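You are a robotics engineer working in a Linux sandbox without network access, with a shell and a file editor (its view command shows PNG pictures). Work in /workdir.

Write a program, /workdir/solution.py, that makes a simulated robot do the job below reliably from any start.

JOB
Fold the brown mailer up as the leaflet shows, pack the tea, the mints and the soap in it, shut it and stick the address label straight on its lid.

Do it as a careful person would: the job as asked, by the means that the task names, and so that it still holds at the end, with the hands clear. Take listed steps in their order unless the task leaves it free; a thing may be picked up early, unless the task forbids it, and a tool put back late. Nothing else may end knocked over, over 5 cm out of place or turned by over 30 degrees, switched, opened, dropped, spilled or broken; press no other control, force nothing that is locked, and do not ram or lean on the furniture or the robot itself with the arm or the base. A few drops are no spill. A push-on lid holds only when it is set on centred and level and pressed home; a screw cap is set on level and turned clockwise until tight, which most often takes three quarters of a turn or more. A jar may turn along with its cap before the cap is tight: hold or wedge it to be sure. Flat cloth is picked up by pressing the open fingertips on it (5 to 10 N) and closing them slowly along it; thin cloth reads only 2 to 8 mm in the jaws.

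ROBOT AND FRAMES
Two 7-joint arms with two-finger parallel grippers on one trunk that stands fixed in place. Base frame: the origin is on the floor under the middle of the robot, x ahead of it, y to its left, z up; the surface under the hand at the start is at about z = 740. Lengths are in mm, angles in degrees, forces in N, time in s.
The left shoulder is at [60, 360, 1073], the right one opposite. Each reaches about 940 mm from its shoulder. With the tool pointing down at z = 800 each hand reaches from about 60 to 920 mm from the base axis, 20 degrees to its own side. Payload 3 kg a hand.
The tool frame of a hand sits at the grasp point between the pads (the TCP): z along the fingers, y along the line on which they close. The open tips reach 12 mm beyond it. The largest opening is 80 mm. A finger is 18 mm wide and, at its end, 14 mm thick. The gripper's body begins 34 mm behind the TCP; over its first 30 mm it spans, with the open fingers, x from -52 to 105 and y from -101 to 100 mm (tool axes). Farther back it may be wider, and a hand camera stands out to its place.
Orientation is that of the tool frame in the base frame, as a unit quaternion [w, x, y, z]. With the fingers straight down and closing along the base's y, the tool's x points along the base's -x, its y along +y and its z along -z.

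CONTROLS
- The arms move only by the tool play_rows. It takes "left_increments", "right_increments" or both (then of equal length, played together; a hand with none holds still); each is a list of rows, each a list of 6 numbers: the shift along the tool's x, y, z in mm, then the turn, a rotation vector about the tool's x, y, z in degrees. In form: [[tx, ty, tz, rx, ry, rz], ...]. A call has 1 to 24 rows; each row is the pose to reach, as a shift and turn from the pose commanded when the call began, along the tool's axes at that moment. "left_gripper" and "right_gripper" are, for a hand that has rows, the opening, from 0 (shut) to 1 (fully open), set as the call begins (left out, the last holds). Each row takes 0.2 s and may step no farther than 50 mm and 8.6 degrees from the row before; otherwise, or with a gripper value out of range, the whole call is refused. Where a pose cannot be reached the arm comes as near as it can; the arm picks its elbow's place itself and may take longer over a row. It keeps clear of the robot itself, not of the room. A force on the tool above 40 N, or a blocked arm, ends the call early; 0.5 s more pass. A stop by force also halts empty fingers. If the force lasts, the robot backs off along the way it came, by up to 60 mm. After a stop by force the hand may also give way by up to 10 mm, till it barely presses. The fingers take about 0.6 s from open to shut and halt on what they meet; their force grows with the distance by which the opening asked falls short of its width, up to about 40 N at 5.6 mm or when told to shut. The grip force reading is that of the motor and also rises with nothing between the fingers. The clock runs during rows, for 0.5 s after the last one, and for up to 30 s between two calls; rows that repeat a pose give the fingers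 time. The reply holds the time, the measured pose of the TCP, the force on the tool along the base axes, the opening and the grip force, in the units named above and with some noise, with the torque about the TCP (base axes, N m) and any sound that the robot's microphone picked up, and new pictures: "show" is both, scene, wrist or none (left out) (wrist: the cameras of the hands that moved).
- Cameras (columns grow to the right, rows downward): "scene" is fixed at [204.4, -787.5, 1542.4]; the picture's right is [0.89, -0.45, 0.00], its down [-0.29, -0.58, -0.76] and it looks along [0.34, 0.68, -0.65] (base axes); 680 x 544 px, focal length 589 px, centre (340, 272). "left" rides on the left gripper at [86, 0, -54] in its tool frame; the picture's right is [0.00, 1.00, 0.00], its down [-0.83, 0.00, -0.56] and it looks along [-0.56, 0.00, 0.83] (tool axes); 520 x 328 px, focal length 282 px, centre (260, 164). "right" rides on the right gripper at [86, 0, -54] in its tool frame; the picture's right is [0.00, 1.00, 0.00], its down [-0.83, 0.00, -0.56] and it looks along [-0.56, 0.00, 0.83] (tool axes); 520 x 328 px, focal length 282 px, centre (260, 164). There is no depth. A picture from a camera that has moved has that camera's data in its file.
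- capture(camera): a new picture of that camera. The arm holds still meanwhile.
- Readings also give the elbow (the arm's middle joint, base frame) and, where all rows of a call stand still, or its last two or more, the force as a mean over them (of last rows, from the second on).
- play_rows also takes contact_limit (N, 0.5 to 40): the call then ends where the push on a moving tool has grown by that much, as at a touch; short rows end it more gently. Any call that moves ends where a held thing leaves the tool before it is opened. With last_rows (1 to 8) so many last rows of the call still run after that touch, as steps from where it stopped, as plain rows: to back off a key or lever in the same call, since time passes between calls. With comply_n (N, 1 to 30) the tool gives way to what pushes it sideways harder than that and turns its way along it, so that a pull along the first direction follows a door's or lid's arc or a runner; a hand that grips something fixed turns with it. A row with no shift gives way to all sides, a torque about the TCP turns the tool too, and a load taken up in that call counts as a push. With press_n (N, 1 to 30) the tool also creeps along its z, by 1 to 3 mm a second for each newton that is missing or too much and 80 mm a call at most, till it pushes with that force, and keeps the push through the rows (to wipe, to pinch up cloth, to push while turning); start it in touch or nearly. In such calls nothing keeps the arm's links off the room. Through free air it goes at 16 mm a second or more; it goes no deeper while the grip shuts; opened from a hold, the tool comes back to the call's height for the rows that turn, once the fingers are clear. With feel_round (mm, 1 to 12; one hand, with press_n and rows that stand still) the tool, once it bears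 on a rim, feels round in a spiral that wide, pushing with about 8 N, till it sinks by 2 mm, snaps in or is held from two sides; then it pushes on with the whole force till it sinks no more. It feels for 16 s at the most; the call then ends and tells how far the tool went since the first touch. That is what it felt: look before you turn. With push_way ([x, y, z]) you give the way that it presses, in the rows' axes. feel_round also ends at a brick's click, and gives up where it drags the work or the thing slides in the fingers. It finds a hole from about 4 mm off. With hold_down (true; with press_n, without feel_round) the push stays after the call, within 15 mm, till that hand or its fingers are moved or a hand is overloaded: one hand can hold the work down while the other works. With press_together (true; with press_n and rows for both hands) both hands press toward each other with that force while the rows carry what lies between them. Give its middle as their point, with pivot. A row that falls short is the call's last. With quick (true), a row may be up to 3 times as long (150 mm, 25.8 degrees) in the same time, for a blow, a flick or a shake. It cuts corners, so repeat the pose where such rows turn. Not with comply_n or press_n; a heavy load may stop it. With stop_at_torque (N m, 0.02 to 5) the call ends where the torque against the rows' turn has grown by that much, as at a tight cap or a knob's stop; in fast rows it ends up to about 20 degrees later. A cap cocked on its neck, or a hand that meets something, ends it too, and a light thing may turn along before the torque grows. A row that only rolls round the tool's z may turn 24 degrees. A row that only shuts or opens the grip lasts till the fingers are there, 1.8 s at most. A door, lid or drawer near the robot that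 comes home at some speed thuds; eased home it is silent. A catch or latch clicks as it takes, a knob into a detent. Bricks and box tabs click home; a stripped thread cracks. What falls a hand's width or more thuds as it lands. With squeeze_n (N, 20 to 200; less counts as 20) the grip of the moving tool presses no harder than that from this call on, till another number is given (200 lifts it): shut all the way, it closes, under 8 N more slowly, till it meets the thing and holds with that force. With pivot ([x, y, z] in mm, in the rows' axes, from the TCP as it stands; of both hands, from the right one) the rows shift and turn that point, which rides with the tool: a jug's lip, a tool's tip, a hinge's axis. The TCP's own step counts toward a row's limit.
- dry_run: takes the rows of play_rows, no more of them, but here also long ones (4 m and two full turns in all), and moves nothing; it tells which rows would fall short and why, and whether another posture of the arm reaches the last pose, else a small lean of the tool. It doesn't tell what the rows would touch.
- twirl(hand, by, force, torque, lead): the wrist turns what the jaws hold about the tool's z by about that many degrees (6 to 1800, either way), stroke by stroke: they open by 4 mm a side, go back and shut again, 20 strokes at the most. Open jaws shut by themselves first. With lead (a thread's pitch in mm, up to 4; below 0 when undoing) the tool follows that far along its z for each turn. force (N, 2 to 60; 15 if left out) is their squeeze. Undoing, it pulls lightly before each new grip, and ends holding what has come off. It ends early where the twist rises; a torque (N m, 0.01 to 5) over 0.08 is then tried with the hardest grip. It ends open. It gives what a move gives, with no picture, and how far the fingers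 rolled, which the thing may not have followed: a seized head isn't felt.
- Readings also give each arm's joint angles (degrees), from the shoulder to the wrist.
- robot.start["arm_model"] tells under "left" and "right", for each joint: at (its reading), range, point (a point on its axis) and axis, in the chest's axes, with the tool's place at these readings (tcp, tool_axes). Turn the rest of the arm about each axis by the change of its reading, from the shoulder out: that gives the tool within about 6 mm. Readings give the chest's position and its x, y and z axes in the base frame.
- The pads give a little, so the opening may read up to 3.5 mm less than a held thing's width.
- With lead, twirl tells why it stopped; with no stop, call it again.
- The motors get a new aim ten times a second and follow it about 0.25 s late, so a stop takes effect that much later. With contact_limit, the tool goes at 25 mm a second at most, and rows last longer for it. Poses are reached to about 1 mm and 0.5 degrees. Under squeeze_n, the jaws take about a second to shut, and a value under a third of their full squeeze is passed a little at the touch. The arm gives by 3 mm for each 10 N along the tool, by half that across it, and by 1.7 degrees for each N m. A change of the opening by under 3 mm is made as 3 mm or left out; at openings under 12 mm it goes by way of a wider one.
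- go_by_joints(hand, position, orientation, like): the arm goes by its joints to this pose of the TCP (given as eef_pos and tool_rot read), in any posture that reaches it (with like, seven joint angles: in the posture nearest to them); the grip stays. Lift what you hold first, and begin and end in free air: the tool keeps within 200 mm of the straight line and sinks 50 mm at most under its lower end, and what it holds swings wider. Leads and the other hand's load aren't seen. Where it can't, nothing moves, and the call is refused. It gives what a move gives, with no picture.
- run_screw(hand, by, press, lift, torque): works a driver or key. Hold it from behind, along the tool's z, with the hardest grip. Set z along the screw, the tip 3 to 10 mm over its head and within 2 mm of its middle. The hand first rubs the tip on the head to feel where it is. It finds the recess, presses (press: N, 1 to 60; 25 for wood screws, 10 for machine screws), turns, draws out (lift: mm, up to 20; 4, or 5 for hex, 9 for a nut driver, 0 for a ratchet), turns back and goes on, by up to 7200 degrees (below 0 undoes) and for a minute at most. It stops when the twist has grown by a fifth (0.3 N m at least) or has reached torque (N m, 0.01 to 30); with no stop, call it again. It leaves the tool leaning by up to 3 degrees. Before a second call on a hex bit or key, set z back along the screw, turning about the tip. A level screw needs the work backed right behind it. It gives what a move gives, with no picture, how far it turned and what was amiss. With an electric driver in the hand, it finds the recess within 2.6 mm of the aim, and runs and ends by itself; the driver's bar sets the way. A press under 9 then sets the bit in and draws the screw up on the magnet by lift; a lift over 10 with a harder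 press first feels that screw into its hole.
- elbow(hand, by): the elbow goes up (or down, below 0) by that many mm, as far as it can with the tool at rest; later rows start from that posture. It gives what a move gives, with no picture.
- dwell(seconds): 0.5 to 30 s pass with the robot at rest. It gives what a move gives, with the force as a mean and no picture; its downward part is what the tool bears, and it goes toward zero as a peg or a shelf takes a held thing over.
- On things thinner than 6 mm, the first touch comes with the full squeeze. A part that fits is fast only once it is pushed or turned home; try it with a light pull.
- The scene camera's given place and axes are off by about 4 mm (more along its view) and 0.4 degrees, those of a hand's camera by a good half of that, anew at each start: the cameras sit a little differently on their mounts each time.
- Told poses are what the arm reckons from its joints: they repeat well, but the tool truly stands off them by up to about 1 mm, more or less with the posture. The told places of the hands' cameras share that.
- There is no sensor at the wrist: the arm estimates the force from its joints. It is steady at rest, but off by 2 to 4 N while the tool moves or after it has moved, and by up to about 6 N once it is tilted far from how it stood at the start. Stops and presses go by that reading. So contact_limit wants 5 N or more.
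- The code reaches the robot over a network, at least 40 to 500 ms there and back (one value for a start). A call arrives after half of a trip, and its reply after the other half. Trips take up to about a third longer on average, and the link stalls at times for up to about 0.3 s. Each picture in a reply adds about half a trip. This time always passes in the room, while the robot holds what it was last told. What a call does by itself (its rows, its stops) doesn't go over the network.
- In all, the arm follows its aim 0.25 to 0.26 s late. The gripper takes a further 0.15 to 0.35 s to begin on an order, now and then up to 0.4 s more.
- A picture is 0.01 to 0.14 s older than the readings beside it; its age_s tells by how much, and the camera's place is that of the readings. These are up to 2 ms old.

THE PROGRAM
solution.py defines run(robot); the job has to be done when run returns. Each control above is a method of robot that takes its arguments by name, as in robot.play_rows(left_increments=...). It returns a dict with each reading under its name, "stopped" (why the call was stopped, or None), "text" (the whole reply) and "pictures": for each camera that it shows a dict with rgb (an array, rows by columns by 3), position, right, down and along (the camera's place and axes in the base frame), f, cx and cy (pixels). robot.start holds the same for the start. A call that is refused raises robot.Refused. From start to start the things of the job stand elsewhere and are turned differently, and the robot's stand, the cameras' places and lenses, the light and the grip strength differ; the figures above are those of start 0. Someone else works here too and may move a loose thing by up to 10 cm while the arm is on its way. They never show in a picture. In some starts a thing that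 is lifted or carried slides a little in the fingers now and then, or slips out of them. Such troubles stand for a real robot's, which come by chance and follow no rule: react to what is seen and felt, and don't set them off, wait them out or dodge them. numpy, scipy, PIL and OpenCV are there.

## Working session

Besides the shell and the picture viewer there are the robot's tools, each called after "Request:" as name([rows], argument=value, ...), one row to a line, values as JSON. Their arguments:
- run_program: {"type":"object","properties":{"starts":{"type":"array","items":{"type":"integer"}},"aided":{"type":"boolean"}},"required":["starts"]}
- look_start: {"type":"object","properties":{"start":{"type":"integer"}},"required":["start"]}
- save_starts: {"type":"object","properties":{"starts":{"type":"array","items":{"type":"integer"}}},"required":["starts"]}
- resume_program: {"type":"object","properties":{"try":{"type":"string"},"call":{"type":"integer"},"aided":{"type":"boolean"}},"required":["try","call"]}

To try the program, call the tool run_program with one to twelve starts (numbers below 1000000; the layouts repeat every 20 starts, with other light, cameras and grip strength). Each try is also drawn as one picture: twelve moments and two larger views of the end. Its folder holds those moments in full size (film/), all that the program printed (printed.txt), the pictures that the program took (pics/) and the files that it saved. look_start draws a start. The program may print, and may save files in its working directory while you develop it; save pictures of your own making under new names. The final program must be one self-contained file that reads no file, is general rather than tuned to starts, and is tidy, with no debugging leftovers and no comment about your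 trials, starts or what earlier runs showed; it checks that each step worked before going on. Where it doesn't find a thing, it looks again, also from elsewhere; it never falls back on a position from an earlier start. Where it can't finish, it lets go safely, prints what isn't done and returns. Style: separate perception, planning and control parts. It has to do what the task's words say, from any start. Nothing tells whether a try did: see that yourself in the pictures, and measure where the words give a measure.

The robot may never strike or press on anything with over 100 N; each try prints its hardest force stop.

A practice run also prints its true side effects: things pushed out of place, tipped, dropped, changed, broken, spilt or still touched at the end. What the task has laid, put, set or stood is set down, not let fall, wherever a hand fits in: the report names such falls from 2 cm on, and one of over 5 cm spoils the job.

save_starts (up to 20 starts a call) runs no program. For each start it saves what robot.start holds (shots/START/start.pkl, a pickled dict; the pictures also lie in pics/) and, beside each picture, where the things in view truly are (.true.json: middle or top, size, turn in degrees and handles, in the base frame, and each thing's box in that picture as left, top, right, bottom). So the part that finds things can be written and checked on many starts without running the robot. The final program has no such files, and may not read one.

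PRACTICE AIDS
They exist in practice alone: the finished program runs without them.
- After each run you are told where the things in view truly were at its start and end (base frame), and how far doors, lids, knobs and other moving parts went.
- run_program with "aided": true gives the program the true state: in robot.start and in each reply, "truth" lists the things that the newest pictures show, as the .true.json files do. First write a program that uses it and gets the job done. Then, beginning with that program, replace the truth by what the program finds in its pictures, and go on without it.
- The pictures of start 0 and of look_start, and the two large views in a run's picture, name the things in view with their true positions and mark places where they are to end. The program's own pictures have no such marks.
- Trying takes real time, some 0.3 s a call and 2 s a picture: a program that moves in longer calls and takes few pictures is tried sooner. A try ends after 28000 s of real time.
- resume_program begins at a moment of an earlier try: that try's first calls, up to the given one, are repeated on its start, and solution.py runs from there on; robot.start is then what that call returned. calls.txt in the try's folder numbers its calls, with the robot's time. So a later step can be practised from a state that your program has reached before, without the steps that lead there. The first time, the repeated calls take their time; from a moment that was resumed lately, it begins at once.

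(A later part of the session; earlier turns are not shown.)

```bash
cd /workdir && cat tmp/lib1.py
```

```text
import numpy as np, math
from scipy.spatial.transform import Rotation as Rot
RESUME=None
def q2R(q): return Rot.from_quat([q[1],q[2],q[3],q[0]]).as_matrix()
def unit(v): v=np.asarray(v,float); return v/np.linalg.norm(v)
def Rz(d): return Rot.from_euler('z',d,degrees=True).as_matrix()
def Rx(d): return Rot.from_euler('x',d,degrees=True).as_matrix()
def Ry(d): return Rot.from_euler('y',d,degrees=True).as_matrix()
DOWN=np.array([[-1,0,0],[0,1,0],[0,0,-1.]])
def V(*a): return np.array(a,float)
def interp(a,poses,step=45,astep=8):
    out=[]; p0,R0=a
    for p,R in poses:
        p=np.asarray(p,float); R=R0 if R is None else R
        rv=Rot.from_matrix(R0.T@R).as_rotvec()
        n=max(1,math.ceil(np.linalg.norm(p-p0)/step),math.ceil(np.degrees(np.linalg.norm(rv))/astep))
        out+=[(p0+(p-p0)*i/n,R0@Rot.from_rotvec(rv*i/n).as_matrix()) for i in range(1,n+1)]
        p0,R0=p,R
    return out
class Bot:
    def __init__(s,robot):
        s.r=robot; s.last=robot.start; s.cmd={}; s.T={}; s.n=RESUME[0] if RESUME else 0
        for h in('left','right'):
            if RESUME: s.cmd[h]=tuple(np.array(x) for x in RESUME[1][h])
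            else: s.sync(h)
        s.take(robot.start)
    def note(s):
        s.n+=1
        with open('state.txt','a') as o: o.write(repr((s.n,{h:[x.round(6).tolist() for x in s.cmd[h]] for h in s.cmd},{h:list(s.last[h+'_joint angles']) for h in s.cmd}))+'\n')
    def call(s,name,**kw):
        s.last=getattr(s.r,name)(**kw)
        if name!='dwell': s.sync(kw['hand'])
        s.note(); return s.last
    def meas(s,h): return (np.array(s.last[h+'_eef_pos'],float),q2R(s.last[h+'_tool_rot']))
    def sync(s,h): s.cmd[h]=s.meas(h)
    def take(s,r):
        t=r.get('truth') or []
        t=t['things'] if isinstance(t,dict) else t
        for x in t: s.T[x['name'].replace('brown mailer ','')]=x
        return t
    def look(s,*cams,tag=''):
        seen={}
        for c in cams or ['scene']:
            r=s.r.capture(camera=c); s.note()
            for x in s.take(r): seen[x['name'].replace('brown mailer ','')]=x
        m=seen.get('brown mailer')
        print('  LOOK',s.n,tag,(m['centre'],m['yaw'],m['tilt']) if m else '',{''.join(w[0] for w in k.split()) if k!='lid' else k:v['now'] for k,v in sorted(seen.items()) if "now" in v and abs(v["now"])>0.15})
    def play(s,paths,grip=None,step=45,astep=8,verbose=False,**kw):
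        P={h:interp(s.cmd[h],p,step,astep) for h,p in paths.items()}
        n=max(len(p) for p in P.values())
        for h in P: P[h]+=[P[h][-1]]*(n-len(P[h]))
        for i in range(0,n,24):
            a={}
            for h in P:
                p0,R0=s.cmd[h]
                a[h+'_increments']=[[float(v) for v in list(R0.T@(p-p0))+list(Rot.from_matrix(R0.T@R).as_rotvec(degrees=True))] for p,R in P[h][i:i+24]]
                if grip and h in grip and i==0: a[h+'_gripper']=grip[h]/80
            s.last=s.r.play_rows(**a,**kw)
            for h in P: s.cmd[h]=P[h][i:i+24][-1]
            s.note()
            extra=[l for l in s.last['text'].split('\n') if not l.startswith(('time','left_','right_','chest','left joints','right joints','stops so far'))]
            if extra: print('   TXT',extra)
            if s.last['stopped'] and 'held thing' in s.last['text']:
                for h in P: s.sync(h)
                return s.play({h:P[h][i:][-1:] if n-i<=4 else P[h][i+int(np.argmin([np.linalg.norm(x[0]-s.cmd[h][0]) for x in P[h][i:i+24]])):] for h in P},step=step,astep=astep,**kw)
            if 'out of reach' in s.last['text'] or (s.last['stopped'] and 'contact_limit' not in kw):
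                for h in P: s.rep(h)
                raise RuntimeError('short')
            if s.last['stopped']:
                for h in P: s.sync(h)
                break
        if verbose:
            for h in P: s.rep(h)
        return s.last
    def rep(s,h,tag=''):
        p,R=s.meas(h); c,Rc=s.cmd[h]
        print(f"  {tag} #{s.n} {h} p={p} err={np.round(p-c,1)} rerr={np.round(Rot.from_matrix(R@Rc.T).as_rotvec(degrees=True),1)} F={s.last[h+'_wrist_force']} w={s.last[h+'_grip_width']} g={s.last[h+'_grip_force']}")
    def move(s,h,p,R=None,grip=None,**kw):
        return s.play({h:[(p,R)]},grip=None if grip is None else {h:grip},**kw)
    def rel(s,h,d,**kw): return s.move(h,s.cmd[h][0]+d,**kw)
    def grip(s,h,w,n=3,**kw): return s.play({h:[s.cmd[h]]*n},grip={h:w},**kw)
def about(pose,c,Rm):
    p,R=pose; return (c+Rm@(p-c),Rm@R)
def cs(a): return math.cos(math.radians(a)),math.sin(math.radians(a))
class Fr:
    def __init__(s,b):
        m=b.T['brown mailer']; s.c=V(m['centre'][0],m['centre'][1],740); s.R=Rz(m['yaw'])
    def p(s,x,y,z): return s.c+s.R@V(x,y,z)
    def o(s,az,lean=0,roll=0):
        """camera side toward blank azimuth az; lean>0: tip toward the camera side; roll>0: tip toward tool +y"""
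        return s.R@Rz(az+180)@Ry(lean)@Rx(roll)@DOWN
def zs(b): return {''.join(w[0] for w in k.split()):v['centre'][2] for k,v in b.T.items() if 'now' in v and v['centre'][2]>742}
def padpose(f,tip,az,push,w=80,roll=2.5,lean=0):
    """pose with the tip corner of the trailing pad at blank point tip; push = blank direction in which that pad faces"""
    R=f.o(az,lean); d=f.R@V(*push,0); sg=-1 if R[:,1]@d>0 else 1
    R=R@Rx(roll*sg)
    return f.p(*tip)-R@V(0,sg*w/2,12.2),R
_log=open('log.txt','w')
def print(*a): _log.write(' '.join(str(x) for x in a)+'\n'); _log.flush()
def hold(b,f,h,x,y,R,depth=8,w=80):
    b.move(h,f.p(x,y,110),R,grip=w); b.move(h,f.p(x,y,30)); b.move(h,f.p(x,y,18))
    b.move(h,f.p(x,y,15.2-depth),step=1.2,verbose=True)
def ang(b,k): return b.T[k]['now']
def frame(x,y,yaw): f=Fr.__new__(Fr); f.c=V(x,y,740); f.R=Rz(yaw); return f
def plane(f,h,ps,az=None):
    """closing along blank y, fingers along a panel at angle ps from the front"""
    return padpose(f,(0,0,0),(180 if h=='left' else 0) if az is None else az,(0,1),roll=90-ps)[1]
def drag(b,f,g,h='right'):
    az=0 if h=='right' else 180
    hold(b,f,h,0,20,f.o(az),depth=3)
    b.move(h,g.p(0,20,12.2),g.o(az),step=6,astep=2,verbose=True); b.rel(h,V(0,0,60))
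def fe(f,x,a,r,roll,w=80,ov=0): c,s=cs(a); return padpose(f,(x,61.5-r*c-1.5*s,r*s+1.5-1.5*c-ov),180,(0,1),roll=roll,w=w)
def press_back(b,f,x):
    b.move('right',f.p(x,90,30)); b.move('right',f.p(x,90,19)); b.move('right',f.p(x,86,10),step=1.2,verbose=True)
def pass1(b,f):
    e=lambda a,r,roll:fe(f,-25,a,r,roll,ov=-0.6)
    p,R=e(0,195,2.5); RH=f.o(-90,35)
    b.play({'right':[(f.p(-15,90,80),RH)]},grip={'right':80})
    press_back(b,f,-15)
    goj(b,'left',p+V(0,100,130),R,[-16,27,61,139,-47,35,-7]); b.play({'left':[(p+V(0,0,60),R)]},grip={'left':80})
    b.move('left',p+V(0,0,20)); b.move('left',p+V(0,0,4))
    b.move('left',e(0,191,2.5)[0]-V(0,0,0.7),step=1,verbose=True)
    b.move('left',e(0,180.5,2.5)[0]-V(0,0,0.7),step=1,verbose=True)
    ro=lambda a:min(2.5+a,15)
    b.play({'left':[e(a,180.5,ro(a)) for a in (0,.5,1,2,3,4,5.5,7,8.5,10,*range(12,41,2))]},verbose=True); b.look(tag='40')
    b.play({'left':[e(a,np.interp(a,[14,22,40],[196,184,180.5]),ro(a)) for a in np.arange(38,13,-2)]},verbose=True); b.look(tag='free')
def swing(f,x,be,lead=0,dz=0,r=53):
    c,s=cs(be); C,S=cs(be+lead); return (f.p(x,61.5-123*c-r*C,1.5+123*s+r*S+dz),plane(f,'left',be+lead))
def R2q(R): x,y,z,w=Rot.from_matrix(R).as_quat(); return [float(w),float(x),float(y),float(z)]
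def goj(b,h,p,R,like):
    b.call('go_by_joints',hand=h,position=[float(v) for v in p],orientation=R2q(R),like=[float(v) for v in like]); b.cmd[h]=b.meas(h)
def rotax(ax,d): return Rot.from_rotvec(np.array(ax,float)*d,degrees=True).as_matrix()
def rectp(x0,x1,y0,y1): return [(x0,y0),(x1,y0),(x1,y1),(x0,y1)]
PAN={'base':(None,None,None,rectp(-103,103,-61.5,61.5)),
 'fw':('base',(0,-61.5),(-1,0),rectp(-101,101,-126.7,-61.5)),'bw':('base',(0,61.5),(1,0),rectp(-101,101,61.5,126.6)),
 'lid':('bw',(0,126.6),(1,0),rectp(-93,93,126.6,246)),'tf':('lid',(0,246.1),(1,0),[(-87.3,246),(87.3,246),(87.3,285),(82,298),(68,304),(-68,304),(-82,298),(-87.3,285)])}
for k,sg in(('r',1),('l',-1)):
    m=lambda P,sy=1:[(sg*x,sy*y) for x,y in P]; ax=(0,-sg)
    ear=[(101,65),(154,65),(157.5,68.5),(157.5,109),(133,123),(101,125)]
    PAN[k+'fe']=('fw',(sg*99.9,0),ax,m(ear,-1)); PAN[k+'be']=('bw',(sg*99.9,0),ax,m(ear))
    PAN[k+'ow']=('base',(sg*103.2,0),ax,m(rectp(103.2,168.3,-63,63))); PAN[k+'wt']=(k+'ow',(sg*168.3,0),ax,m(rectp(168.3,175,-59.3,59.3)))
    PAN[k+'iw']=(k+'wt',(sg*175,0),ax,m([(175,-59),(238.3,-56.3),(238.3,56.3),(175,59)]))
    PAN[k+'lw']=('lid',(sg*92,0),ax,m([(93,129.5),(100,129.5),(112,135),(125,146),(137,161),(148,179),(148,220),(93,239)]))
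def panel(f,k,A):
    par,piv,ax,_=PAN[k]
    if par is None: return f.p(0,0,1.5),f.R
    p,R=panel(f,par,A); Q=rotax((*ax,0),A.get(k,0)); v=V(*piv,0); return p+R@(v-Q@v),R@Q
def fingerpts(w):
    z=np.arange(12.2,-34,-1.);o=np.interp(-z,[5,22],[14.2,26]);i=np.interp(-z,[5,5.1,22],[0,8,12]);x=np.interp(-z,[5,22],[8.8,10.5])
    return np.vstack([np.c_[a*x,s*(w/2+y),z] for a in(-1,1) for s in(-1,1) for y in(o,i)])
def touch(f,k,A,xy,R,w=0,ref=(0,0,12.2),side=-1,press=0):
    """pose whose point ref lies over xy of panel k and whose fingers just touch its outer (side=-1) face"""
    import cv2
    o,Q=panel(f,k,A); P=(fingerpts(w)-ref)@R.T@Q+V(*xy,0); poly=np.array(PAN[k][3],np.float32)
    ins=np.array([cv2.pointPolygonTest(poly,(float(a),float(c)),False)>=0 for a,c,_ in P])
    d=1.5-press-(side*P[ins,2]).min()
    return o+Q@V(*xy,side*d)-R@V(*ref),R
def tuck(f,h,x,th,dz=0,r=230): c,s=cs(th); return (f.p(x,61.5+r*c,1.5+r*s+dz),plane(f,h,180-th))
def tab(T,t): T=np.array(T,float); return [float(np.interp(t,T[:,0],T[:,j])) for j in range(1,T.shape[1])]
BE=[(-8,5,-33,5,47,85),(20,0,-34,0,45,83),(45,-35,-33,-6,45,80),(90,-72,-16,6,47,74),(130,-75,-11,0,47,72),(162,-90,-21,0,44,72)]
def backear(f,ph,w=80):
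    az,lean,roll,v,th=tab(BE,ph); u=min(45,61.5-(v-33)*.571-12)
    return touch(f,'rbe',{'bw':th,'rbe':ph},(100+v,61.5+u),f.o(az,lean,roll),w,ref=(0,-w/2-3,12.2)),th
def se(f,a,r,roll,w=80,ov=0,y=0): c,s=cs(a); return padpose(f,(103.2+r*c+1.5*s,y,r*s+1.5-1.5*c-ov),-90,(-1,0),roll=roll,w=w)
OTHER={'left':'right','right':'left'}
def turnto(b,h,p,R,grip=None):
    """travel with the wrist turning the way that stays inside its range"""
    p0,R0=b.cmd[h]; yaw=lambda R:math.degrees(math.atan2(-R[1,0],-R[0,0])); lo=-250 if h=='left' else -110
    a,c=[(yaw(x)-lo)%360+lo for x in(R0,R)]; n=max(1,int(abs(c-a)//60)+1)
    b.play({h:[(p0+(p-p0)*i/n,Rz(a+(c-a)*i/n)@DOWN) for i in range(1,n)]+[(p,R)]},grip=None if grip is None else {h:grip})
def park(b,h):
    p=b.cmd[h][0]; b.move(h,V(p[0],p[1],max(p[2],900))); b.move(h,V(430,300 if h=='left' else -300,960))
def ep(f,sg,x0,yc,az,a,r,roll,ov=0,w=80):
    c,s=cs(a); return padpose(f,(sg*(x0+r*c+1.5*s),yc,r*s+1.5-1.5*c-ov),az,(-sg,0),roll=roll,w=w)
def foldflat(b,f,sg,x0,L,yc,az,hold_xy,pre=2.0,top=176,tag=''):
    w='right' if sg>0 else 'left'; h=OTHER[w]; e=lambda *a,**k:ep(f,sg,x0,yc,az,*a,**k)
    RH=f.o(-az,-20); turnto(b,h,f.p(*hold_xy,160),RH,80); b.move(h,f.p(*hold_xy,30)); b.move(h,f.p(*hold_xy,20)); b.move(h,f.p(*hold_xy,10),step=1.5,verbose=True)
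    p,R=e(0,L+7,2.5); turnto(b,w,p+V(0,0,170),R,80); b.play({w:[(p+V(0,0,20),R),(p+V(0,0,5),R)]})
    b.play({w:[(p+V(0,0,-.3),R),(e(0,L-pre,2.5)[0]+V(0,0,-.3),R)]},step=1,verbose=True)
    b.play({w:[e(a,L-pre,2.5+a,ov=-.3) for a in (0,1,2,4,6,8,10,*range(13,41,3))]},verbose=True); b.look(tag=tag+' 40')
    b.play({w:[e(a,np.interp(a,[14,22,40],[L+10,L+3,L-pre]),max(a,25)) for a in np.arange(37,12,-3)]}); b.look(tag=tag+' free')
    b.play({w:[e(3,L+10,25),e(3,L-5,25)]},step=5,verbose=True)
    b.play({w:[e(a,np.interp(a,[3,40,70],[L-5,L-8,L-13]),np.interp(a,[50,100],[25,3])) for a in list(range(7,top-3,6))+[top]]},verbose=True); b.look(tag=tag+' top')
    b.play({w:[e(a,L-13,3) for a in range(top-10,69,-10)]}); b.rel(w,V(0,0,100)); b.look(tag=tag+' rest')
    park(b,w); park(b,h)
vec=V; cos_sin=cs; rot_z=Rz; Rotation=Rot; TABLE=740; HANDS=('left','right'); spaced=interp
#ARM
def ready(b,paths):
    m,q=choose_postures(paths,{h:np.array(b.last[h+'_joint angles']) for h in HANDS}); print('   merit',round(m,1),{h:q[h].round().tolist() for h in paths} if q else None)
    return q
HOME=[20,0,10,130,0,55,-10]
def home(b,h):
    p=b.cmd[h][0]; b.move(h,V(p[0],p[1],max(p[2],930))); goj(b,h,V(450,380 if h=='left' else -380,1020),DOWN,HOME)
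def foldflat(b,f,sg,x0,L,yc,az,hold_xy,pre=2.0,top=176,tag='',hl=-20):
    w='right' if sg>0 else 'left'; h=OTHER[w]; e=lambda *a,**k:ep(f,sg,x0,yc,az,*a,**k)
    RH=f.o(-az,hl); H=lambda z:touch(f,'base',{},hold_xy,RH,80,side=1,press=-z); p,R=e(0,L+7,2.5)
    P1=[e(a,L-pre,2.5+a,ov=-.3) for a in (0,1,2,4,6,8,10,*range(13,41,3))]
    P2=[e(a,np.interp(a,[3,40,70],[L-5,L-8,L-13]),np.interp(a,[50,100],[25,3])) for a in list(range(7,top-3,6))+[top]]
    q=ready(b,{h:[H(170),H(0)],w:[(p+V(0,0,190),R)]+P1+P2})
    goj(b,h,*H(170),q[h]); b.play({h:[H(20),H(4)]},grip={h:80}); b.play({h:[H(-7)]},step=1.5,verbose=True)
    goj(b,w,p+V(0,0,190),R,q[w]); b.play({w:[(p+V(0,0,20),R),(p+V(0,0,5),R)]},grip={w:80})
    b.play({w:[(p+V(0,0,-.3),R),(e(0,L-pre,2.5)[0]+V(0,0,-.3),R)]},step=1,verbose=True)
    b.play({w:P1},verbose=True); b.look(tag=tag+' 40')
    b.play({w:[e(a,np.interp(a,[14,22,40],[L+10,L+3,L-pre]),max(a,25)) for a in np.arange(37,12,-3)]}); b.look(tag=tag+' free')
    b.play({w:[e(3,L+10,25),e(3,L-5,25)]},step=5,verbose=True)
    b.play({w:P2},verbose=True); b.look(tag=tag+' top')
    b.play({w:[e(a,L-13,3) for a in range(top-10,69,-10)]}); b.rel(w,V(0,0,100)); b.look(tag=tag+' rest')
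    home(b,w); home(b,h)
def holdon(b,h,pose,F=15):
    p,R=pose; b.play({h:[(p+V(0,0,20),R),(p+V(0,0,3),R)]},grip={h:80}); b.play({h:[(p-V(0,0,3),R)]},step=1.5)
    b.play({h:[b.cmd[h]]*8},press_n=F,hold_down=True,push_way=[float(v) for v in R.T@V(0,0,-1)]); b.sync(h)
def stat(b,f,w):
    p,R=b.meas(w); return 'err %s F %s'%((f.R.T@(p-b.cmd[w][0])).round(1).tolist(),(f.R.T@b.last[w+'_wrist_force']).round(1).tolist())
def peek(b,w,key): b.take(b.r.capture(camera=w)); b.note(); return b.T.get(key,{'now':999})['now']
def opF(b,f,sg,x0,L,yc,az,key,hxy,pre=3.5,top=176,hl=-25,F=25,on='base'):
    w='right' if sg>0 else 'left'; h=OTHER[w]; e=lambda *a,**k:ep(f,sg,x0,yc,az,*a,**k); err=lambda:f.R.T@(b.meas(w)[0]-b.cmd[w][0])
    RH=f.o(-az,hl); H=lambda z:touch(f,'base',{},(0,0),RH,80,side=1,press=-z); H0=H; H=lambda z:(H0(z)[0]+f.R@V(*hxy,0),RH); p,R=e(0,L+6,2.5)
    ro=lambda a:np.interp(a,[10,45,60,110],[2.5,30,30,3]); E=lambda a,r,dz=0:e(a,r,ro(a),ov=-.5-dz)
    q=ready(b,{h:[H(170),H(0)],w:[(p+V(0,0,190),R),(p,R)]+[E(a,L-min(a/6,10)) for a in range(0,177,8)]})
    goj(b,h,*H(170),q[h]); holdon(b,h,H(0),F)
    goj(b,w,p+V(0,0,190),R,q[w])
    for k in range(4):
        b.play({w:[(p+V(0,0,20),R),(p+V(0,0,4),R)]},grip={w:80})
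        b.move(w,p-V(0,0,2),step=1.5); dz=err()[2]-2-.3; print(key,'table',round(dz,1),stat(b,f,w))
        b.play({w:[(p+V(0,0,dz),R),(e(0,L-2,2.5)[0]+V(0,0,dz),R)]},step=1.5); print('  ',stat(b,f,w))
        r=L-2+sg*err()[0]-pre; r=min(max(r,L-8),L+2); b.move(w,e(0,r,2.5)[0]+V(0,0,dz),step=1.5); print('  r',round(r,1),stat(b,f,w))
        b.play({w:[E(a,r,dz) for a in [0,1,2,4,6,8,10,*range(13,56,3)]]}); s=stat(b,f,w); now=peek(b,w,key); print('  ',b.n,'=>',now,s)
        b.play({w:[e(55,L+9,30),e(40,L+9,30),e(25,L+9,28),e(8,L+9,25)]})
        if now>40 or not b.last['time']: break
    else: raise RuntimeError('slip')
    print('   rest',peek(b,w,key))
    b.play({w:[e(7.5,L+1,25),e(7.5,L-4,25)]+[e(a,np.interp(a,[8,45],[L-5,L-10]),np.interp(a,[8,30,55,110],[25,35,35,3])) for a in [11,16,22,*range(30,top-3,8),top]]}); print('  ',stat(b,f,w))
    b.play({w:[e(a,L-10,3) for a in range(top-12,69,-12)]})
    b.rel(w,V(0,0,100)); b.look(tag='rest'); home(b,w); home(b,h)
def earpin(f,sg,be,ps,lean,off=(0,0),u=43,v=46):
    c,s=cs(be); C,S=cs(be+ps); R=f.o(-90,lean)
    return f.p(sg*99.9,61.5-123*c-u*C+v*S+off[0],1.5+123*s+u*S+v*C+off[1])-R@V(0,0,3.6),R
def earang(f,pose,u=43,v=46):
    p,R=pose; _,y,z=f.R.T@(p+R@V(0,0,3.6)-f.c)-V(0,61.5,1.5); l=math.hypot(u,v); D=math.hypot(y,z)
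    k=math.degrees(math.acos(np.clip((D*D-123**2-l*l)/(2*123*l),-1,1)))
    return round(math.degrees(math.atan2(z,-y)-math.atan2(l*cs(k)[1],123+l*cs(k)[0])),1),round(k-math.degrees(math.atan2(v,u)),1)
def roofpose(f,h,X=0,be=88,ps=88,dz=0,w=36,d=26.5):
    R=f.R@Rx(180-be-ps)@f.R.T@f.o(0 if h=='right' else 180); c,s=cs(be); C,S=cs(be+ps)
    return f.p(X,61.5-123*c-d*C-1.5*S,1.5+123*s+d*S-1.5*C+dz)-R@V(0,0,12.2),R
def wk(f,sg,o,d,z,lean,w,yaw=0):
    """pose with the middle of the inner finger's tip face at (o,d,z); o outward from the side crease"""
    R=f.R@Rz(sg*yaw)@f.R.T@f.o(-90,lean); t=1 if R[:,1]@f.R@V(-sg,0,0)>0 else -1
    return f.p(sg*(103.2+o),61.5+d,z)-R@V(0,t*(w/2+7.1),12.2),R
def up(P,z): return (P[0]+V(0,0,z),P[1])
def back(P,d): return (P[0]-P[1][:,2]*d,P[1])
def sidepath(f,sg,w=45,lean=66,be=88):
    def A(a,z=96,l=0,rho=116):
        c,s=cs(a); off=1.5+8.8*c+7.1*s; return wk(f,sg,rho*c+off*s,rho*s-off*c-z*cs(be)[0],z,l,w)
    def B(be_,r):
        c,s=cs(be_); off=1.5+7.1*c+3.7*s; return wk(f,sg,-2*s-r*s+off*c,65+5*s+r*c+off*s-2,62,lean,w)
    start=wk(f,sg,116,-26,96,0,w)
    swing=[A(a) for a in range(0,81,8)]+[A(84,l=10),A(86,l=30),A(88,l=50),A(89,90,lean),A(90,62,lean)]
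    roll=[B(x,np.interp(x,[0,90],[52,47])) for x in range(0,91,9)]
    push=[wk(f,sg,-(w-3)-7.1,d,62,lean,w) for d in(66,60,54,48,42,39)]
    return start,swing,roll,push
def press(b,h,F,poses=None,**kw):
    R=b.cmd[h][1]; b.play({h:poses or [b.cmd[h]]*8},press_n=F,hold_down=True,push_way=[float(v) for v in R.T@V(0,0,-1)],**kw); b.sync(h)
def lock(b,f,sg):
    w='right' if sg>0 else 'left'; h=OTHER[w]
    for k in range(3):
        b.play({w:[strad(f,sg,13,-14)]},grip={w:0},astep=2,step=3); t=b.last['text']; print(b.n,b.last[w+'_grip_width'],b.last[w+'_grip_force'],stat(b,f,w),'|',stat(b,f,h))
        b.play({w:[strad(f,sg,10,0),strad(f,sg,11,9)]},grip={w:0},astep=2,step=3); print(b.n,b.last[w+'_grip_width'],b.last[w+'_grip_force'],stat(b,f,w),'|',stat(b,f,h))
        if 'click' in t+b.last['text'] or not b.last['time']: break
    b.grip(w,30); b.play({w:[back(b.cmd[w],70)]},step=20); b.look(tag='released')
def side(b,f,sg,q=None):
    w='right' if sg>0 else 'left'; h=OTHER[w]; start,sw,ro,pu=sidepath(f,sg)
    q=q or ready(b,{w:[up(start,90),start]+sw+ro+pu})
    goj(b,w,*up(start,90),q[w]); b.play({w:[up(start,30),start]},grip={w:45})
    b.play({w:sw+ro+pu},step=20); print(b.n,stat(b,f,w),'|',stat(b,f,h)); b.look()
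    for W,y in((33,0),(23,4),(0,6)):
        b.play({w:[strad(f,sg,max(W,17),y,o=2)]},step=3,astep=3); b.grip(w,W,n=3); print(b.n,W,b.last[w+'_grip_width'],b.last[w+'_grip_force'],stat(b,f,w),'|',stat(b,f,h))
    lock(b,f,sg)
def wingpath(f,sg,yc=195,L=56,lift=20):
    e=lambda *a,**k:ep(f,sg,92,yc,90,*a,**k)
    p1=[e(7.5,L+12,25),e(7.5,L-4,25)]+[up(e(a,np.interp(a,[8,45],[L-5,L-10]),30),np.interp(a,[8,25],[lift*.4,lift+6])) for a in range(8,61,6)]
    out=[up(e(56,L+14,30),lift+6),up(e(35,L+14,30),lift),e(8,L+14,25)]
    p2=[e(7.5,L-4,25)]+[e(a,np.interp(a,[8,45,120,176],[L-5,L-10,L-10,L-5]),np.interp(a,[8,30,55,110],[25,35,35,18]),ov=np.interp(a,[150,176],[0,-3])) for a in [11,16,22,*range(30,173,8),176]]
    return p1,out,p2,[e(a,L-10,18) for a in range(160,69,-15)]
def wing(b,f,sg,q=None):
    w='right' if sg>0 else 'left'; h=OTHER[w]; p1,out,p2,p3=wingpath(f,sg); H=b.cmd[h]
    q=q or ready(b,{w:[up(p1[0],170)]+p1+p2})
    goj(b,w,*up(p1[0],170),q[w])
    T=lambda a:about(H,f.p(0,60,0),f.R@Rx(a)@f.R.T)
    press(b,h,20,[T(a) for a in range(1,10)]); print(b.n,'tilt',stat(b,f,h)); b.look()
    b.play({w:[up(p1[0],20),p1[0]]},grip={w:80}); b.play({w:p1},step=8); print(b.n,stat(b,f,w),'|',stat(b,f,h)); b.look()
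    b.play({w:out},step=20); press(b,h,24,[T(a) for a in range(8,-1,-1)]); b.look(tag='flat')
    b.play({w:p2},step=12); print(b.n,stat(b,f,w),'|',stat(b,f,h)); b.look()
    b.play({w:p3}); b.rel(w,V(0,0,130)); b.look(tag='rest')
def roofon(b,f,h,X,q):
    H=roofpose(f,h,X); goj(b,h,*up(H,90),q); b.play({h:[up(H,20),up(H,5)]},grip={h:36}); b.play({h:[up(H,-3)]},step=1.5)
def strad(f,sg,w,yaw=0,d=39,z=62,lean=66,o=1.5):
    """pose with the outer pad's tip edge on the outer wall"""
    R=f.R@Rz(sg*yaw)@f.R.T@f.o(-90,lean); t=1 if R[:,1]@f.R@V(sg,0,0)>0 else -1
    return f.p(sg*(103.2+o+17*max(0,cs(yaw)[1])),61.5+d,z)-R@V(0,t*w/2,12.2),R
def short(b,cam,*keys):
    b.T={k:v for k,v in b.T.items() if 'now' not in v}; b.take(b.r.capture(camera=cam)); b.note(); m=b.T.get('brown mailer',{})
    return [b.T.get(k,{}).get('now') for k in keys],m.get('centre'),m.get('yaw')
def ridge(f,X,d=12):
    R=f.o(-90,-20); return f.p(X,61.5+d,126.3)-R@V(8.8,0,12.2),R
def ridgeon(b,f,h,X,q):
    H=ridge(f,X); goj(b,h,*up(H,90),q); b.play({h:[up(H,20),up(H,5)]},grip={h:80}); b.play({h:[up(H,-3)]},step=1.5); press(b,h,22)
def tilt(u,a,az): return u.R@Rx(a)@u.R.T@u.o(az)
def chain(la,ph,r,off=0):
    c,s=cs(la); C,S=cs(la+ph); return V(61.5-119.5*s-r*S+off*C,66.6+119.5*c+r*C+off*S)
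def tuckpin(u,az,la,ph,dz=0,r=50): y,z=chain(la,ph,r); return u.p(0,y,z+dz),tilt(u,la+ph,az)
def fingerat(u,az,yz,a,w,front=1):
    R=tilt(u,a,az); t=front*(1 if R[:,1]@u.R@V(0,-cs(a)[0],-cs(a)[1])>0 else -1); return u.p(0,*yz)-R@V(0,t*w/2,12.2),R
def template(u,az,la,ph,w=56,r=41,gap=2.5,press=0):
    C=chain(la,ph,r,1.5-press); c,s=cs(la); n=V(c,s); dist=1.5+gap-(C-V(61.5,66.6))@n; k=math.degrees(math.asin(np.clip(dist/w,-1,1)))
    return fingerat(u,az,C,max(la-90+k,0),w)
def upright(b,f,u,w='left'):
    sg=-1 if w=='left' else 1; G=strad(f,sg,9.7,0,d=48,z=95); G=(G[0],G[1]); c=f.p(0,61.5,1.5)
    def at(a,s,z):
        p,R=about(G,c,f.R@Rx(a)@f.R.T); Q=Rot.from_rotvec(Rot.from_matrix(u.R@f.R.T).as_rotvec()*s).as_matrix(); return c+Q@(p-c)+(u.p(0,61.5,1.5)-c)*s+V(0,0,z),Q@R
    P=[at(0,0,15)]+[at(a,a/90,25) for a in range(10,91,10)]+[at(90,1,6)]
    q=ready(b,{w:[up(back(G,45),110),back(G,45),G]+P}); goj(b,w,*up(back(G,45),110),q[w]); b.play({w:[back(G,45),G]},grip={w:36},step=25); b.grip(w,0,verbose=True)
    b.play({w:P},step=30); b.play({w:[at(90,1,-2)]},step=2,verbose=True); b.grip(w,36); b.play({w:[back(b.cmd[w],60)]},step=30); b.look(tag='upright')
def prefold(b,u,w,az):
    P=lambda *a:tuckpin(u,az,*a); P1=[P(min(4,x/5),x,-min(3,x/3)) for x in range(0,89,4)]; P2=[P(l,np.interp(l,[4,46],[88,44]),-3) for l in range(7,47,3)]; P3=[P(l,44,np.interp(l,[22,46],[0,-3])) for l in range(42,21,-4)]
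    q=ready(b,{w:[up(P1[0],70)]+P1+P2}); goj(b,w,*up(P1[0],70),q[w]); b.play({w:[up(P1[0],40),P1[0]]},grip={w:40},step=15); b.grip(w,0,verbose=True)
    for X in(P1,P2,P3): b.play({w:X}); print(b.n,stat(b,u,w)); b.look()
    b.grip(w,40); b.play({w:[back(b.cmd[w],45)]}); b.look(tag='prefolded')
SH=[(22,43),(26,55),(31,67),(37,79),(43,90),(50,100),(56,108),(60,112),(63,112),(66,111)]
def shut(b,u,w,az):
    P=[template(u,az,*x) for x in SH]; end=P[-1]
    t=1 if end[1][:,1]@u.R[:,1]>0 else -1; rear=(u.R.T@(end[0]+end[1]@V(0,t*28,12.2)-u.c))[1:]; r2=np.linalg.norm(rear-V(61.5,66.6)); a0=math.degrees(math.asin(end[1][:,2]@u.R[:,1])); print('r2',r2,a0)
    on=lambda la,r,a,pr=0:fingerat(u,az,V(61.5,66.6)+r*V(-cs(la)[1],cs(la)[0])+(1.5-pr)*V(*cs(la)),a,56,-1)
    P2=[on(67,r2,a0,2),on(69,r2+3,a0-10,3),on(71,r2+6,0,4),on(75,r2+12,-5,5),on(80,r2+20,-5,5),on(85,r2+28,-5,5),on(90,r2+32,-5,5)]
    q=ready(b,{w:[back(P[0],70)]+P+P2}); goj(b,w,*back(P[0],70),q[w]); b.play({w:[back(P[0],25)]},grip={w:56})
    for X in(P[:5],P[5:8],P[8:],P2[:3],P2[3:]): b.play({w:X},step=5,astep=3); print(b.n,stat(b,u,w)); b.look()
    b.rel(w,V(0,0,70),step=10); b.look(tag='shut')
def backstop(u,gap=0):
    R=u.o(90,-45); return u.p(0,63+gap,52)-R@V(-8.8,0,12.2),R
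def backstop_on(b,u,q=None):
    B=backstop(u,15); q=q or ready(b,{'right':[up(backstop(u,40),120),B]})
    goj(b,'right',*up(backstop(u,40),120),q['right']); b.play({'right':[B]},grip={'right':80},step=30); b.play({'right':[backstop(u,0)]},step=4)
def backstop(u,gap=0):
    R=u.o(-90,72); return u.p(0,63+gap,60)-R@V(8.8,0,12.2),R

def prefold(b,u,w,az):
    P=lambda *a:tuckpin(u,az,*a); P1=[P(min(6,x/5),x,-min(3,x/3)) for x in range(0,93,4)]; P2=[P(l,np.interp(l,[6,46],[92,50]),-3) for l in range(10,47,3)]; P3=[P(l,46,np.interp(l,[22,46],[0,-3])) for l in range(42,21,-4)]
    q=ready(b,{w:[up(P1[0],70)]+P1+P2}); goj(b,w,*up(P1[0],70),q[w]); b.play({w:[up(P1[0],40),P1[0]]},grip={w:40},step=15); b.grip(w,0,verbose=True)
    for X in(P1,P2,P3): b.play({w:X}); print(b.n,stat(b,u,w),'|',stat(b,u,OTHER[w])); b.look()
    b.grip(w,40); b.play({w:[back(b.cmd[w],45)]}); b.look(tag='prefolded')
def labpose(L,y,z,t,x=0,az=180):
    """hand pointing along +y of frame L, t degrees down; the middle between the pad tips at (x,y,z)"""
    R=L.R@Rx(90-t)@L.R.T@L.o(az); return L.p(x,y,z)-R@V(0,0,12.2),R
def lab(b): t=b.T.get('address label'); return t and (t['centre'],t['yaw'],t['tilt'],t['size'],t['foot_top_z'])
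```

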